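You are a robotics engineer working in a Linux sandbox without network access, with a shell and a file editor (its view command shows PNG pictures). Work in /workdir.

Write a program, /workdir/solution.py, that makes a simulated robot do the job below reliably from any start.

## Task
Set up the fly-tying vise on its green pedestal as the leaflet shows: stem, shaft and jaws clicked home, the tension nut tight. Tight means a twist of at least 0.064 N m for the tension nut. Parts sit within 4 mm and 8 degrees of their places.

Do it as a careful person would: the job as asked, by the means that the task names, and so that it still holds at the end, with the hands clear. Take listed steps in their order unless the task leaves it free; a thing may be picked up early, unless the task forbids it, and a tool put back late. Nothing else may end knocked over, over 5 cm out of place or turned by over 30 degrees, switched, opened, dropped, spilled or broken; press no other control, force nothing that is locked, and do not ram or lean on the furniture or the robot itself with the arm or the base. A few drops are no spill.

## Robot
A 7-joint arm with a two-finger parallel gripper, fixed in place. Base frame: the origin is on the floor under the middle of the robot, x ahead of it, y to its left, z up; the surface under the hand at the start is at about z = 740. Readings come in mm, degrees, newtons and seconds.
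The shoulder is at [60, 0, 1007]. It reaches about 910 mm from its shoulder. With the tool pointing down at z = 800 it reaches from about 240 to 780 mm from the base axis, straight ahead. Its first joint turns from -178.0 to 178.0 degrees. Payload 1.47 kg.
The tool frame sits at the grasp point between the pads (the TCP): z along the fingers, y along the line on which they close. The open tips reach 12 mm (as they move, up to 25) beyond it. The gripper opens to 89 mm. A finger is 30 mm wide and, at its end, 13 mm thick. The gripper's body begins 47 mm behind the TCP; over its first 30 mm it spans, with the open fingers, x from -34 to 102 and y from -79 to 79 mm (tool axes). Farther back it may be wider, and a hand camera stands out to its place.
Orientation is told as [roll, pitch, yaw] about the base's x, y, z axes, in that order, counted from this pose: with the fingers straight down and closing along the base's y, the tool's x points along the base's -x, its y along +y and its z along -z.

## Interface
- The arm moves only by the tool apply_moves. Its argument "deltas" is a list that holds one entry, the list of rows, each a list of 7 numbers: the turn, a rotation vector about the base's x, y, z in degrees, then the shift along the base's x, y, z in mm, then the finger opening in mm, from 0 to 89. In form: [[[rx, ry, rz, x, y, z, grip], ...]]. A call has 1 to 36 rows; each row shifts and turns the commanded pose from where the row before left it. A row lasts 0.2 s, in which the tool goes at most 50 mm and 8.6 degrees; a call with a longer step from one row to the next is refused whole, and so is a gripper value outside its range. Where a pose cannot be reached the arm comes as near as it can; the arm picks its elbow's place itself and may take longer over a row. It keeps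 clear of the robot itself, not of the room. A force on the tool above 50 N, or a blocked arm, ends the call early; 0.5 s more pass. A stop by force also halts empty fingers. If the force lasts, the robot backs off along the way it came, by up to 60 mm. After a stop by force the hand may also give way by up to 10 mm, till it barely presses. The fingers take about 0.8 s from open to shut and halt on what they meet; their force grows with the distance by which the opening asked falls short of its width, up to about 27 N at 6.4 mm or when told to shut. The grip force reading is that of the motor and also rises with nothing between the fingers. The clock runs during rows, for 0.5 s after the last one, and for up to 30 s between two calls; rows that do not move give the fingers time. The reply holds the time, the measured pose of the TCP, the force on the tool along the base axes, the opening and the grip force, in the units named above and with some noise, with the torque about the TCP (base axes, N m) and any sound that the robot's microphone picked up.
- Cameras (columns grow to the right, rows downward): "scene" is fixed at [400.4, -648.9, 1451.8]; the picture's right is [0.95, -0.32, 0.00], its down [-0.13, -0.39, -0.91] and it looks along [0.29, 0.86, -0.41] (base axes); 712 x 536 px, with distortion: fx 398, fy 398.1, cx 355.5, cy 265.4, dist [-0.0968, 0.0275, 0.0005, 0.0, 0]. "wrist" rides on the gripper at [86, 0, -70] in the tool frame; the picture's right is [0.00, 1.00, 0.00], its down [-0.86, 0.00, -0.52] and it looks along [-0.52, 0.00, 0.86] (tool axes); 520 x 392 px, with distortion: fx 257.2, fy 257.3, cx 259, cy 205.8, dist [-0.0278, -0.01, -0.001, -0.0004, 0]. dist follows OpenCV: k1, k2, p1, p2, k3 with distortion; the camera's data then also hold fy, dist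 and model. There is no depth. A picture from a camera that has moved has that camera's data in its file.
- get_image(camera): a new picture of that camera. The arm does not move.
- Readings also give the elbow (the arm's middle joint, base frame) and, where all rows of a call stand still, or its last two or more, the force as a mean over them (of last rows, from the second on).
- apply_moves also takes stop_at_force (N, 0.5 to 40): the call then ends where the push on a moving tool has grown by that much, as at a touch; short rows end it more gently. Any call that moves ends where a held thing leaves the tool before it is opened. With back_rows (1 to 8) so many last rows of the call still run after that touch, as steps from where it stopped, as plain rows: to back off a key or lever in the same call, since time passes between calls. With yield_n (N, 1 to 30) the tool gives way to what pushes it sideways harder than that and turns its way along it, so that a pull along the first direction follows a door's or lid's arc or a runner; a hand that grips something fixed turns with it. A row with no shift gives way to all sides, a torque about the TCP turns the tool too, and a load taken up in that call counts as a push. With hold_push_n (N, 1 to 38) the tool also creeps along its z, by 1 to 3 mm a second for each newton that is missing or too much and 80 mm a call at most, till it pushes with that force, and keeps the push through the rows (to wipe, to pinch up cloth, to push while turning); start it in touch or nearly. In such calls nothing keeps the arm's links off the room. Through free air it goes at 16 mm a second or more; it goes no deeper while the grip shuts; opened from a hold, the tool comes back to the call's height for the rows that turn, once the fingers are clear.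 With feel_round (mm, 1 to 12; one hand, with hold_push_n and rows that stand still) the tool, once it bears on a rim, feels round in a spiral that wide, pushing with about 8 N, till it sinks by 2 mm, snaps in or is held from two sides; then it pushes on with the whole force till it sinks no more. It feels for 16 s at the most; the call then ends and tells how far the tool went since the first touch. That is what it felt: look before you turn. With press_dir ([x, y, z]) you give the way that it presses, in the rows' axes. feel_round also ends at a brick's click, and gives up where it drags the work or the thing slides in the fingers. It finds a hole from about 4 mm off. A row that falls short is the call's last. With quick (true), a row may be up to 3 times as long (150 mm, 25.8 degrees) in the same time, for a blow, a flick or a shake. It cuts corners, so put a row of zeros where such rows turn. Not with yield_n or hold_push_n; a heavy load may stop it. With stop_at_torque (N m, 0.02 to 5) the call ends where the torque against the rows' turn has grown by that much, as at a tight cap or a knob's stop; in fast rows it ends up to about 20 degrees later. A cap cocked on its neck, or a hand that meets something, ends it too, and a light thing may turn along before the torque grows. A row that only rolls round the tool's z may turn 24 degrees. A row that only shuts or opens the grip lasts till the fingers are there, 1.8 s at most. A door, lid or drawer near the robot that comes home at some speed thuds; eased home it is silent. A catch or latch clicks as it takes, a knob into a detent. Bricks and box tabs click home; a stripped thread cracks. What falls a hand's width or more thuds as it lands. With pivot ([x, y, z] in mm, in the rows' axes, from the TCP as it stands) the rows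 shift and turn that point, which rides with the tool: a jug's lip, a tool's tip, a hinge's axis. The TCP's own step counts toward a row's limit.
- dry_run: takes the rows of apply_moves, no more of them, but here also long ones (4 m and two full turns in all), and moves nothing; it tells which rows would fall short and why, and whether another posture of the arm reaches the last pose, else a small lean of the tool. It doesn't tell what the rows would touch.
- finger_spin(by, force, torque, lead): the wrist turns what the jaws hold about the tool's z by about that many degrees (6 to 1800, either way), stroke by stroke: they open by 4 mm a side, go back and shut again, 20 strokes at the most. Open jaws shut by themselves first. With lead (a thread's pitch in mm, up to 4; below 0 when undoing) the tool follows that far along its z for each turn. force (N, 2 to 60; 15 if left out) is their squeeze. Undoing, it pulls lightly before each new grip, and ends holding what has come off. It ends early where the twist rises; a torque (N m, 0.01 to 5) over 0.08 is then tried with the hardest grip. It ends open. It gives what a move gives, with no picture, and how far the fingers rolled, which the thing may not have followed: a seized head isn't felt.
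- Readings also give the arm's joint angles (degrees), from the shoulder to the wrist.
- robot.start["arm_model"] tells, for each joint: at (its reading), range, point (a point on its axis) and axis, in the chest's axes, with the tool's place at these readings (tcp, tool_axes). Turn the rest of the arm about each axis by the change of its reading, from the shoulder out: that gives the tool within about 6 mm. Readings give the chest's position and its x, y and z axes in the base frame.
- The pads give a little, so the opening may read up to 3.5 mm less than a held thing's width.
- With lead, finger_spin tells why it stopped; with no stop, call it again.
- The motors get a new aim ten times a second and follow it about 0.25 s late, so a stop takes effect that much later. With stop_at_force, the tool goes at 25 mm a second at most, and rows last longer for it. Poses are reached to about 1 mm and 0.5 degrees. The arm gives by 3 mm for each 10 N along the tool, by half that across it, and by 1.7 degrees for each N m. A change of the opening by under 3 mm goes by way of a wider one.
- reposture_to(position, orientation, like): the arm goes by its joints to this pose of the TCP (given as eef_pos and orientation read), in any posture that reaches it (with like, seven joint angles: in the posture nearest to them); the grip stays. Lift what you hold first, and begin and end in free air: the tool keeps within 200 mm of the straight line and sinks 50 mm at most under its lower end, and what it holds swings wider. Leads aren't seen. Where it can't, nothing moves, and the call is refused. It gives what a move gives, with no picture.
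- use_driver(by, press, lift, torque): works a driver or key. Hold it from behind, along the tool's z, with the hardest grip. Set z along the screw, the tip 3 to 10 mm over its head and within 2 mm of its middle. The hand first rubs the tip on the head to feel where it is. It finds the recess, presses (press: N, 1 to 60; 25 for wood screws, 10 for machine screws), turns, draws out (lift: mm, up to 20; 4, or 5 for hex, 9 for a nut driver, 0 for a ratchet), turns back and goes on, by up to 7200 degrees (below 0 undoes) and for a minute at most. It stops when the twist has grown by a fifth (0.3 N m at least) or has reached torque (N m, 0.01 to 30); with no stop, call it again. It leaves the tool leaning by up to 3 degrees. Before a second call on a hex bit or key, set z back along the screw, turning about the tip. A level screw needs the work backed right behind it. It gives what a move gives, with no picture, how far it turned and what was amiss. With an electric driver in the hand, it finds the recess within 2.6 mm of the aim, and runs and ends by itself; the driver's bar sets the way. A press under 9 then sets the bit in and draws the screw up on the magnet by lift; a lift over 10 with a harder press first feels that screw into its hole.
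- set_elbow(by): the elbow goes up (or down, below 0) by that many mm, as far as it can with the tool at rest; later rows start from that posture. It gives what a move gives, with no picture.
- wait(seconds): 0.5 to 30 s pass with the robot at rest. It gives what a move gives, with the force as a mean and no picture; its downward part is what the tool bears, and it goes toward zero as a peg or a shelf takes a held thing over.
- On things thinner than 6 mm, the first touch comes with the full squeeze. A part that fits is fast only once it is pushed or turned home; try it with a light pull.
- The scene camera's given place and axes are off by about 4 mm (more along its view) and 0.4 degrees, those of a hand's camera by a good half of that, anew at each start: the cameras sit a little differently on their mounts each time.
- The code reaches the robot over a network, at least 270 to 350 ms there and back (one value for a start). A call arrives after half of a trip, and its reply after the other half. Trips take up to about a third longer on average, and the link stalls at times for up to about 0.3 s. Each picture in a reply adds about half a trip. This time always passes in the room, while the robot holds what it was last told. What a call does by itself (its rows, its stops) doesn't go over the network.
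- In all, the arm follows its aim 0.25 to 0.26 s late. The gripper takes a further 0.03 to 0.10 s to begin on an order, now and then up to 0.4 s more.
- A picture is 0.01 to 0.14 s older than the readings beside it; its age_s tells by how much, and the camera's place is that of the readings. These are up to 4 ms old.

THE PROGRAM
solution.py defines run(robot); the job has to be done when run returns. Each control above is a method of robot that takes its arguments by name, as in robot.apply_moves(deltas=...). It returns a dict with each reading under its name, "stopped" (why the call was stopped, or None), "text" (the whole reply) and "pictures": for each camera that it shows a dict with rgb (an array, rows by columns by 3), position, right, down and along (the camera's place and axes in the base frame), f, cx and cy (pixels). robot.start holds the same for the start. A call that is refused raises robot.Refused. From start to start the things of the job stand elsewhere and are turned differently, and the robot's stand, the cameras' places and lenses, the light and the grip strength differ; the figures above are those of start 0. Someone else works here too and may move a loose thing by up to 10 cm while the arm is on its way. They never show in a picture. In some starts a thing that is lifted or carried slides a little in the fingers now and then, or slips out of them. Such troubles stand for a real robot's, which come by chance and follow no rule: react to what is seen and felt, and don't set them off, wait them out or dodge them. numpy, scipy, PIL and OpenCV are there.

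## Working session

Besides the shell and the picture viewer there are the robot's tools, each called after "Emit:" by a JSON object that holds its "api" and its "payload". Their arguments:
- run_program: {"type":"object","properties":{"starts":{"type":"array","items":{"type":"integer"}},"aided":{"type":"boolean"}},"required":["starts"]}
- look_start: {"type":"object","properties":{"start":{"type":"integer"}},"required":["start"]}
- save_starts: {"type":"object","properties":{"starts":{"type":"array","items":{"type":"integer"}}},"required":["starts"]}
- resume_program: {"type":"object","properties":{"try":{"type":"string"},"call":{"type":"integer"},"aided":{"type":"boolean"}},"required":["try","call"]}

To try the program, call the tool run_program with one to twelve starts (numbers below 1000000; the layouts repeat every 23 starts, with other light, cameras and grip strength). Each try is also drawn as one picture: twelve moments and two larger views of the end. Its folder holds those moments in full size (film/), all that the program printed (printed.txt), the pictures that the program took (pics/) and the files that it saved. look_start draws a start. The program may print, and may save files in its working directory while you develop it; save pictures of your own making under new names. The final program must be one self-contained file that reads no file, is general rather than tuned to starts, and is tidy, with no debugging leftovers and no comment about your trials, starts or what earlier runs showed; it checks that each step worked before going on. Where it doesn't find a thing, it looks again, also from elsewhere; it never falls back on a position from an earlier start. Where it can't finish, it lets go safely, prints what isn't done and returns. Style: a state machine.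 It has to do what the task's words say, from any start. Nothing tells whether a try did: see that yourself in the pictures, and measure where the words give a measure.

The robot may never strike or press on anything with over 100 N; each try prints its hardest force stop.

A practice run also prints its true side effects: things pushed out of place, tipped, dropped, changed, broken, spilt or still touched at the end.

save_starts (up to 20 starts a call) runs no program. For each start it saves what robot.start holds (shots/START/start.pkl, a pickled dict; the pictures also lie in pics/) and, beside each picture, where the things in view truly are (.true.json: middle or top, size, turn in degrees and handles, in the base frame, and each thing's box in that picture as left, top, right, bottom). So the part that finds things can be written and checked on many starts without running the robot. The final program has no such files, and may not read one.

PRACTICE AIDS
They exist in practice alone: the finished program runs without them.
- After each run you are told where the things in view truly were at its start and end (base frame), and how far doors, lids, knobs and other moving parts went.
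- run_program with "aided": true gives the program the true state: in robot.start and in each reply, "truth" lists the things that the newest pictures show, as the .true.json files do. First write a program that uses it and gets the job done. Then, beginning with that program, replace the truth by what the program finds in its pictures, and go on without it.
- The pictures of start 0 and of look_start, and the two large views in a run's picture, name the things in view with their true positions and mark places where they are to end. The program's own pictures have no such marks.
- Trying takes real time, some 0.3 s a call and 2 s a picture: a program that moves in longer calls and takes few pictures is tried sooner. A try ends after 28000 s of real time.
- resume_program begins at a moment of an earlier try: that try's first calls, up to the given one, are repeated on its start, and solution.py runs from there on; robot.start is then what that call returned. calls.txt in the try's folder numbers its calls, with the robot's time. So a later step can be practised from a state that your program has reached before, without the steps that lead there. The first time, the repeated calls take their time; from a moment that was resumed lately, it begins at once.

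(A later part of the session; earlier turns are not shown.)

```bash
cd /workdir && ls -la . src dev runs && wc -l src/*.py dev/*.py
```

```text
.:
total 96
drwxr-xr-x  8 agent agent  4096 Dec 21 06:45 .
drwxr-xr-x 22 root  root   4096 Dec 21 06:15 ..
drwxr-xr-x  2 agent agent  4096 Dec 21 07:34 dev
drwxr-xr-x  2 agent agent  4096 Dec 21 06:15 pics
drwxr-xr-x 32 agent agent  4096 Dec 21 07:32 runs
drwxr-xr-x 25 agent agent  4096 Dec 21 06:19 shots
-rw-r--r--  1 agent agent 59292 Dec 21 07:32 solution.py
drwxr-xr-x  2 agent agent  4096 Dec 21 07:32 src
drwxr-xr-x  3 agent agent  4096 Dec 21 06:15 start0

dev:
total 12920
drwxr-xr-x 2 agent agent    4096 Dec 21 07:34 .
drwxr-xr-x 8 agent agent    4096 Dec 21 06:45 ..
-rw-r--r-- 1 agent agent    4088 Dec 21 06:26 base.py
-rw-r--r-- 1 agent agent     436 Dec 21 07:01 build.py
-rw-r--r-- 1 agent agent     184 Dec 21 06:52 cal1.npy
-rw-r--r-- 1 agent agent    1108 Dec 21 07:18 dbg.py
-rw-r--r-- 1 agent agent    5866 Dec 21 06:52 dimfit.py
-rw-r--r-- 1 agent agent    2101 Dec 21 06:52 fit1.py
-rw-r--r-- 1 agent agent    1512 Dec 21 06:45 fit2.py
-rw-r--r-- 1 agent agent    1311 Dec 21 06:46 fit3.py
-rw-r--r-- 1 agent agent    4492 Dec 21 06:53 fit4.pkl
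-rw-r--r-- 1 agent agent    3952 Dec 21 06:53 fit4.py
-rw-r--r-- 1 agent agent     570 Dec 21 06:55 fit5.py
-rw-r--r-- 1 agent agent     469 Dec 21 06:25 kin.py
-rw-r--r-- 1 agent agent     917 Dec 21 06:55 leaf.py
-rw-r--r-- 1 agent agent    1685 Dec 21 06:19 lib.py
-rw-r--r-- 1 agent agent 2974082 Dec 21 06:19 m_scene0.png
-rw-r--r-- 1 agent agent 2701392 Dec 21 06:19 m_scene1.png
-rw-r--r-- 1 agent agent 2823474 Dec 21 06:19 m_wrist0.png
-rw-r--r-- 1 agent agent 2659871 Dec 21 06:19 m_wrist1.png
-rw-r--r-- 1 agent agent     552 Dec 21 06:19 mont.py
-rw-r--r-- 1 agent agent     335 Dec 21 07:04 mont2.py
-rw-r--r-- 1 agent agent    1086 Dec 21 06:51 noise.py
-rw-r--r-- 1 agent agent    1633 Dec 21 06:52 orth.py
-rw-r--r-- 1 agent agent    1219 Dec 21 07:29 rec.py
-rw-r--r-- 1 agent agent     499 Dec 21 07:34 sheet.py
-rw-r--r-- 1 agent agent     609 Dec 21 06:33 showsurvey.py
-rw-r--r-- 1 agent agent     987 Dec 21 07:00 st.py
-rw-r--r-- 1 agent agent     734 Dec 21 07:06 sv.py
-rw-r--r-- 1 agent agent     545 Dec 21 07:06 t_board.py
-rw-r--r-- 1 agent agent     497 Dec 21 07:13 t_dbg.py
-rw-r--r-- 1 agent agent     900 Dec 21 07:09 t_fix.py
-rw-r--r-- 1 agent agent     179 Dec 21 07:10 t_g.py
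-rw-r--r-- 1 agent agent     952 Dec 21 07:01 t_ik.py
-rw-r--r-- 1 agent agent     583 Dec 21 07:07 t_jaw.py
-rw-r--r-- 1 agent agent     396 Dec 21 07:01 t_mount.py
-rw-r--r-- 1 agent agent     804 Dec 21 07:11 t_plan.py
-rw-r--r-- 1 agent agent     858 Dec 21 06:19 tab.py
-rw-r--r-- 1 agent agent  109747 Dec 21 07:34 v.png
-rw-r--r-- 1 agent agent 1781453 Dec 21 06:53 v2.png
-rw-r--r-- 1 agent agent    5779 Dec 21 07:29 x_job.py
-rw-r--r-- 1 agent agent     301 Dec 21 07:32 x_run.py
-rw-r--r-- 1 agent agent    1052 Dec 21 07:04 x_survey.py
-rw-r--r-- 1 agent agent    1257 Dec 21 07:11 x_w1.py

runs:
total 128
drwxr-xr-x 32 agent agent 4096 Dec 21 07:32 .
drwxr-xr-x  8 agent agent 4096 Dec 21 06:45 ..
drwxr-xr-x  3 agent agent 4096 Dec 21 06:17 002_start1
drwxr-xr-x  4 agent agent 4096 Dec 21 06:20 004_start1
drwxr-xr-x  4 agent agent 4096 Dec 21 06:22 005_start1
drwxr-xr-x  4 agent agent 4096 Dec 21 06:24 006_start1
drwxr-xr-x  4 agent agent 4096 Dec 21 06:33 007_start1
drwxr-xr-x  4 agent agent 4096 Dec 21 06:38 008_start1
drwxr-xr-x  4 agent agent 4096 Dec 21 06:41 009_start1
drwxr-xr-x  4 agent agent 4096 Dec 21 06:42 010_start1
drwxr-xr-x  4 agent agent 4096 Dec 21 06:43 011_start1
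drwxr-xr-x  4 agent agent 4096 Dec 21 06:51 012_start1
drwxr-xr-x  4 agent agent 4096 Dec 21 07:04 013_start0
drwxr-xr-x  4 agent agent 4096 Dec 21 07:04 013_start2
drwxr-xr-x  4 agent agent 4096 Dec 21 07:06 014_start0
drwxr-xr-x  4 agent agent 4096 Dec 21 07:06 014_start1
drwxr-xr-x  4 agent agent 4096 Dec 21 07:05 014_start10
drwxr-xr-x  4 agent agent 4096 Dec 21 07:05 014_start11
drwxr-xr-x  4 agent agent 4096 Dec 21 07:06 014_start2
drwxr-xr-x  4 agent agent 4096 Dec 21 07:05 014_start3
drwxr-xr-x  4 agent agent 4096 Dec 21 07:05 014_start4
drwxr-xr-x  4 agent agent 4096 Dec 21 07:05 014_start5
drwxr-xr-x  4 agent agent 4096 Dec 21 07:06 014_start6
drwxr-xr-x  4 agent agent 4096 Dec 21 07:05 014_start7
drwxr-xr-x  4 agent agent 4096 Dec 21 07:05 014_start8
drwxr-xr-x  4 agent agent 4096 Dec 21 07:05 014_start9
drwxr-xr-x  4 agent agent 4096 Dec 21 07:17 015_start1
drwxr-xr-x  4 agent agent 4096 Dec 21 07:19 016_start1
drwxr-xr-x  4 agent agent 4096 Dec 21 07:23 017_start1
drwxr-xr-x  4 agent agent 4096 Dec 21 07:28 018_start1
drwxr-xr-x  4 agent agent 4096 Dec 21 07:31 019_start1
drwxr-xr-x  4 agent agent 4096 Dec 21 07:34 020_start1

src:
total 72
drwxr-xr-x 2 agent agent  4096 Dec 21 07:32 .
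drwxr-xr-x 8 agent agent  4096 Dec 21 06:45 ..
-rw-r--r-- 1 agent agent  8443 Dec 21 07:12 a_geom.py
-rw-r--r-- 1 agent agent  5612 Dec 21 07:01 b_kinematics.py
-rw-r--r-- 1 agent agent 10397 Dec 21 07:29 c_vision.py
-rw-r--r-- 1 agent agent  8768 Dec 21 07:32 d_parts.py
-rw-r--r-- 1 agent agent  3079 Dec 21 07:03 e_arm.py
-rw-r--r-- 1 agent agent 13309 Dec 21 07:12 f_plan.py
  218 src/a_geom.py
  113 src/b_kinematics.py
  200 src/c_vision.py
  198 src/d_parts.py
   66 src/e_arm.py
  260 src/f_plan.py
   74 dev/base.py
    8 dev/build.py
   17 dev/dbg.py
  101 dev/dimfit.py
   29 dev/fit1.py
   19 dev/fit2.py
   16 dev/fit3.py
   51 dev/fit4.py
    9 dev/fit5.py
   10 dev/kin.py
   16 dev/leaf.py
   32 dev/lib.py
   12 dev/mont.py
    6 dev/mont2.py
   17 dev/noise.py
   23 dev/orth.py
   24 dev/rec.py
   10 dev/sheet.py
   16 dev/showsurvey.py
    9 dev/st.py
   13 dev/sv.py
   10 dev/t_board.py
    9 dev/t_dbg.py
   14 dev/t_fix.py
    3 dev/t_g.py
   18 dev/t_ik.py
    7 dev/t_jaw.py
    7 dev/t_mount.py
   11 dev/t_plan.py
   14 dev/tab.py
   80 dev/x_job.py
    6 dev/x_run.py
   19 dev/x_survey.py
   14 dev/x_w1.py
 1779 total
```

```bash
cd /workdir && cat src/a_geom.py src/b_kinematics.py
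```

```text
from dataclasses import dataclass
from functools import cached_property
from itertools import product

import cv2
import numpy as np
from scipy.spatial.transform import Rotation

# ---------------------------------------------------------------------------
# Geometry. Lengths are in mm, angles in degrees, poses are 4 x 4 matrices.
# ---------------------------------------------------------------------------

X, Y, Z = np.eye(3)


def vec(*values):
    return np.array(values, float)


def norm(v):
    return float(np.linalg.norm(v))


def unit(v):
    v = np.asarray(v, float)
    return v / np.maximum(np.linalg.norm(v, axis=-1, keepdims=True), 1e-12)


def wrap(angle):
    return (angle + 180.0) % 360.0 - 180.0


def heading(angle):
    return vec(np.cos(np.radians(angle)), np.sin(np.radians(angle)), 0)


def bearing(v):
    return float(np.degrees(np.arctan2(v[1], v[0])))


def angle_between(a, b):
    return float(np.degrees(np.arccos(np.clip(unit(a) @ unit(b), -1, 1))))


def rotation(rotvec):
    return cv2.Rodrigues(np.radians(np.asarray(rotvec, float)))[0]


def rotvec(matrix):
    return np.degrees(Rotation.from_matrix(matrix[:3, :3]).as_rotvec())


def pose(position=(0, 0, 0), axes=None):
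    result = np.eye(4)
    result[:3, 3] = position
    if axes is not None:
        result[:3, :3] = axes
    return result


def shift(*offset):
    return pose(offset[0] if len(offset) == 1 else offset)


def turn(axis, angle, about=(0, 0, 0)):
    axes = rotation(unit(axis) * angle)
    return pose(np.asarray(about, float) - axes @ about, axes)


def inverse(at):
    return pose(-at[:3, :3].T @ at[:3, 3], at[:3, :3].T)


def apply(at, points):
    return np.asarray(points, float) @ at[:3, :3].T + at[:3, 3]


def frame(z_axis, x_hint=None):
    """Axes with the given z, and with x as near to the hint as can be."""
    z_axis = unit(z_axis)
    if x_hint is None:
        x_hint = X if abs(z_axis[0]) < 0.9 else Y
    x_axis = unit(x_hint - z_axis * (z_axis @ x_hint))
    return np.array([x_axis, np.cross(z_axis, x_axis), z_axis]).T


def blend(first, second, share):
    axes = rotation(rotvec(second @ inverse(first)) * share) @ first[:3, :3]
    return pose(first[:3, 3] * (1 - share) + second[:3, 3] * share, axes)


def gap(first, second):
    """Distance and angle between two poses."""
    return norm(first[:3, 3] - second[:3, 3]), norm(rotvec(second @ inverse(first)))


def stations(length, spacing):
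    count = max(1, int(length / spacing + 0.637))
    return (np.arange(count) + 0.5) / count


class Shape:
    """A rigid thing: edges to match in pictures, convex solids that hide
    them, and points on its surface for keeping clear of it."""

    def __init__(self, spacing=1.5):
        self.spacing = spacing
        self.creases = np.zeros((0, 6))    # point, tangent
        self.rounds = np.zeros((0, 8))     # centre, axis, radius, slope
        self.solids = []                   # planes as rows [normal, offset]
        self.cloud = np.zeros((0, 3))
        self.bounds = np.zeros((0, 2, 3))  # a box round each solid

    def skin(self, points):
        self.cloud = np.vstack([self.cloud, points])
        self.bounds = np.vstack([self.bounds, [[points.min(0), points.max(0)]]])

    def line(self, start, end):
        start, end = vec(*start), vec(*end)
        points = start + np.outer(stations(norm(end - start), self.spacing), end - start)
        tangents = np.tile(unit(end - start), (len(points), 1))
        self.creases = np.vstack([self.creases, np.c_[points, tangents]])
        return self

    def loop(self, corners):
        for k, corner in enumerate(corners):
            self.line(corners[k - 1], corner)
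        return self

    def square(self, centre, axis, side):
        u, v, _ = frame(axis).T * side / 2
        return self.loop([vec(*centre) + a * u + b * v for a, b in ((1, 1), (1, -1), (-1, -1), (-1, 1))])

    def circle(self, centre, axis, radius):
        u, v, _ = frame(axis).T
        phase = 2 * np.pi * stations(2 * np.pi * radius, self.spacing)[:, None]
        points = vec(*centre) + radius * (u * np.cos(phase) + v * np.sin(phase))
        self.creases = np.vstack([self.creases, np.c_[points, v * np.cos(phase) - u * np.sin(phase)]])
        return self

    def box(self, centre, size, edges=True, at=np.eye(4)):
        centre, half, axes = apply(at, centre), vec(*size) / 2, at[:3, :3].T
        normals = np.vstack([axes, -axes])
        self.solids.append(np.c_[normals, normals @ centre + np.r_[half, half]])
        grid = np.stack(np.meshgrid(*[np.linspace(-h, h, int(h / 3) + 2) for h in half]), -1).reshape(-1, 3)
        grid = grid[(np.abs(grid) > half - 1e-6).any(1)]
        self.skin(centre + grid @ axes)
        u = axes * half[:, None]
        for k in range(3 if edges else 0):
            for a, b in ((1, 1), (1, -1), (-1, -1), (-1, 1)):
                middle = centre + a * u[k - 1] + b * u[k - 2]
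                self.line(middle - u[k], middle + u[k])
        return self

    def rod(self, start, end, radius, end_radius=None, rims="", edges=True):
        """A cylinder or cone; rims names its sharp ends, 's' and 'e'."""
        start, end = vec(*start), vec(*end)
        end_radius = radius if end_radius is None else end_radius
        length, axis = norm(end - start), unit(end - start)
        slope = (end_radius - radius) / length
        if edges:
            along = stations(length, self.spacing) * length
            rows = np.c_[start + np.outer(along, axis), np.tile(axis, (len(along), 1)),
                         radius + slope * along, np.full(len(along), slope)]
            self.rounds = np.vstack([self.rounds, rows])
        u, v, _ = frame(axis).T
        phase = np.arange(16)[:, None] * np.pi / 8
        spokes = u * np.cos(phase) + v * np.sin(phase)
        normals = unit(spokes - slope * axis)
        sides = np.c_[normals, (normals * (start + 0.98 * radius * spokes)).sum(1)]
        self.solids.append(np.vstack([sides, np.r_[axis, axis @ end], np.r_[-axis, -axis @ start]]))
        self.skin(np.vstack([start + axis * s + spokes[::1 if radius > 7 else 2 if radius > 3 else 4] * (radius + slope * s)
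                             for s in np.linspace(0, length, int(length / 6) + 2)]))
        if "s" in rims:
            self.circle(start, axis, radius)
        if "e" in rims:
            self.circle(end, axis, end_radius)
        return self

    def tube(self, start, end, radius, bore):
        self.rod(start, end, radius, rims="se")
        axis = vec(*end) - start
        return self.circle(start, axis, bore).circle(end, axis, bore)

    def edges(self, eye):
        """Points and tangents of the creases and of the outlines seen from eye."""
        centre, axis = self.rounds[:, :3], self.rounds[:, 3:6]
        radius, slope = self.rounds[:, 6:7], self.rounds[:, 7:8]
        along = ((eye - centre) * axis).sum(1, keepdims=True)
        across = eye - centre - along * axis
        cos = (radius + slope * along) / np.maximum(np.linalg.norm(across, axis=1, keepdims=True), 1e-6)
        exists = np.abs(cos[:, 0]) < 0.9
        cos = np.clip(cos, -1, 1)
        u = unit(across)
        v = np.cross(axis, u) * np.sqrt(1 - cos ** 2)
        spokes = [u * cos + v, u * cos - v]
        points = np.vstack([self.creases[:, :3]] + [centre + radius * s for s in spokes])
        tangents = np.vstack([self.creases[:, 3:]] + [unit(axis + slope * s) for s in spokes])
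        return points, tangents, np.r_[np.ones(len(self.creases), bool), exists, exists]

    def hides(self, points, eye, grow=-0.1):
        """Which of the points the solids hide from eye."""
        hidden = np.zeros(len(points), bool)
        for planes in self.solids:
            outside = points @ planes[:, :3].T - planes[:, 3] - grow
            rate = (planes[:, :3] @ eye - planes[:, 3] - grow) - outside
            crossing = -outside / np.where(np.abs(rate) < 1e-9, 1e-9, rate)
            enters = np.where(rate < -1e-9, crossing, 0).max(1)
            leaves = np.where(rate >= -1e-9, crossing, 1).min(1)
            hidden |= np.maximum(enters, 0) < np.minimum(leaves, 1)
        return hidden

    def distance(self, points):
        """A lower bound on how far each point is outside the solids."""
        result = np.full(len(points), 1e6)
        for planes in self.solids:
            result = np.minimum(result, (points @ planes[:, :3].T - planes[:, 3]).max(1))
        return result
# ---------------------------------------------------------------------------
# The arm's kinematics and the hand's shape.
# ---------------------------------------------------------------------------

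SHOULDER = vec(60, 0, 1007)
UPPER_ARM, FOREARM = vec(52.5, 0, 293), vec(-77.5, 0, 342.6)
WRIST_TO_FLANGE, FLANGE_TO_TCP = vec(-76, 0, 97), vec(0, 0, 149.8)
TOOL_TWIST = np.diag([-1.0, -1, 1])
TOOL_DOWN = np.diag([-1.0, 1, -1])
JOINT_LOW = vec(-170, -110, -170, 3, -170, -90, -170)
JOINT_HIGH = vec(170, 112, 170, 165, 170, 170, 170)
CAMERA_MOUNT = pose((85.5, 0, -70.3), rotation((-24.368, -24.367, 87.587)))
WIDE_OPEN = 89.0


def about(axis, angles):
    """Rotation matrices about y or z, one for each angle."""
    cos, sin = np.cos(np.radians(angles)), np.sin(np.radians(angles))
    result = np.zeros(np.shape(angles) + (3, 3))
    i, j, k = (2, 0, 1) if axis == "y" else (0, 1, 2)
    result[..., i, i] = result[..., j, j] = cos
    result[..., j, i], result[..., i, j], result[..., k, k] = sin, -sin, 1
    return result


def forward(joints):
    """The tool's pose and the places of shoulder, elbow, wrist and flange."""
    q = np.moveaxis(np.asarray(joints, float), -1, 0)
    upper = about("z", q[0]) @ about("y", q[1]) @ about("z", q[2])
    fore = upper @ about("y", q[3])
    hand = fore @ about("z", q[4]) @ about("y", q[5])
    elbow = SHOULDER + upper @ UPPER_ARM
    wrist = elbow + fore @ FOREARM
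    flange = wrist + hand @ WRIST_TO_FLANGE
    tool = np.zeros(q.shape[1:] + (4, 4))
    tool[..., :3, :3] = hand @ about("z", q[6]) @ TOOL_TWIST
    tool[..., :3, 3], tool[..., 3, 3] = flange + hand @ FLANGE_TO_TCP, 1
    return tool, np.stack([SHOULDER + 0 * elbow, elbow, wrist, flange], -2)


def triad(first, second):
    side = unit(np.cross(first, second))
    return np.stack([first, side, np.cross(first, side)], -1)


def postures(tool, rolls=np.arange(-168.0, 169, 2)):
    """The joint angles that reach the pose, for each angle of the last joint."""
    hand = tool[:3, :3] @ TOOL_TWIST @ about("z", -rolls)
    reach = tool[:3, 3] - hand @ (WRIST_TO_FLANGE + FLANGE_TO_TCP) - SHOULDER
    a, b = norm(UPPER_ARM), norm(FOREARM)
    bend = ((reach ** 2).sum(1) - a * a - b * b) / (2 * a * b)
    q4 = angle_between(UPPER_ARM, FOREARM) + np.degrees(np.arccos(np.clip(bend, -1, 1)))
    elbow = about("y", q4)
    line, own_line = unit(reach), unit(UPPER_ARM + elbow @ FOREARM)
    cos = (own_line * elbow[:, :, 2]).sum(1)
    sin = np.sqrt(1 - cos ** 2)
    lean = (hand[:, :, 1] * line).sum(1)
    u = unit(hand[:, :, 1] - lean[:, None] * line)
    swivel = -cos * lean / np.maximum(sin * np.sqrt(1 - lean ** 2), 1e-9)
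    keep = np.tile((np.abs(bend) < 0.985) & (np.abs(swivel) < 1), 2)
    if not keep.any():
        return np.zeros((0, 7))
    aside = np.cross(line, u) * np.sqrt(np.maximum(1 - swivel ** 2, 0))[:, None]
    fore = np.vstack([cos[:, None] * line + sin[:, None] * (swivel[:, None] * u + s * aside) for s in (1, -1)])[keep]
    index = np.tile(np.arange(len(rolls)), 2)[keep]
    upper = triad(line[index], fore) @ triad(own_line[index], elbow[index, :, 2]).transpose(0, 2, 1)
    rest = (upper @ elbow[index]).transpose(0, 2, 1) @ hand[index]
    q = np.degrees(np.c_[np.arctan2(upper[:, 1, 2], upper[:, 0, 2]), np.arccos(np.clip(upper[:, 2, 2], -1, 1)),
                         np.arctan2(upper[:, 2, 1], -upper[:, 2, 0]), np.radians(q4[index]),
                         np.arctan2(-rest[:, 0, 1], rest[:, 1, 1]), np.arctan2(-rest[:, 2, 0], rest[:, 2, 2]),
                         np.radians(rolls[index])])
    q = np.vstack([q, wrap(q * vec(1, -1, 1, 1, 1, 1, 1) + vec(180, 0, 180, 0, 0, 0, 0))])
    return q[((q > JOINT_LOW) & (q < JOINT_HIGH)).all(1)]


def strain(joints):
    """How awkward postures are: elbow out to the side, joints near their ends."""
    places = forward(joints)[1]
    line = unit(places[..., 2, :] - SHOULDER)
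    out = places[..., 1, :] - SHOULDER
    out = unit(out - line * (out * line).sum(-1, keepdims=True))
    swivel = np.degrees(np.arccos(np.clip((out * unit(Z - line * line[..., 2:])).sum(-1), -1, 1)))
    room = np.minimum(joints - JOINT_LOW, JOINT_HIGH - joints)
    return ((swivel / 45) ** 2 + (np.maximum(0, 1 - room / 25) ** 2).sum(-1) + (joints[..., 2] / 90) ** 2
            + (joints[..., 4] / 130) ** 2 + (np.maximum(0, 60 - joints[..., 3]) / 20) ** 2)


def tip_reach(opening):
    """How far the finger tips stand beyond the TCP."""
    return np.sqrt(55 ** 2 - ((opening - 19) / 2) ** 2) - 29.8


def hand_boxes(opening):
    """The hand as boxes in the tool frame: rows of low and high corners. The
    first four are the pads and their backs."""
    tip, half = tip_reach(opening), opening / 2
    fingers = [(-15, half, tip - 38, 15, half + 6, tip), (-15, half + 6, tip - 45, 15, half + 13, tip - 8),
               (-15, half, -50, 15, half + 27, tip - 38)]
    mirrored = [(x0, -y1, z0, x1, -y0, z1) for x0, y0, z0, x1, y1, z1 in fingers]
    body = [(-15, -84, -90, 15, 84, -45), (-37, -52, -150, 37, 52, -47), (-52, -35, -125, -30, 35, -80),
            (30, -18, -110, 114, 18, -62)]
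    return np.array(fingers[:2] + mirrored[:2] + [fingers[2], mirrored[2]] + body, float).reshape(-1, 2, 3)


def box_distances(boxes, points):
    """Signed distances, boxes by points."""
    outside = np.maximum(boxes[:, None, 0] - points, points - boxes[:, None, 1])
    return np.linalg.norm(np.maximum(outside, 0), axis=2) + np.minimum(outside.max(2), 0)


def box_corners(boxes):
    choice = np.array([(i, j, k) for i in (0, 1) for j in (0, 1) for k in (0, 1)])
    return boxes[:, choice, np.arange(3)]
```

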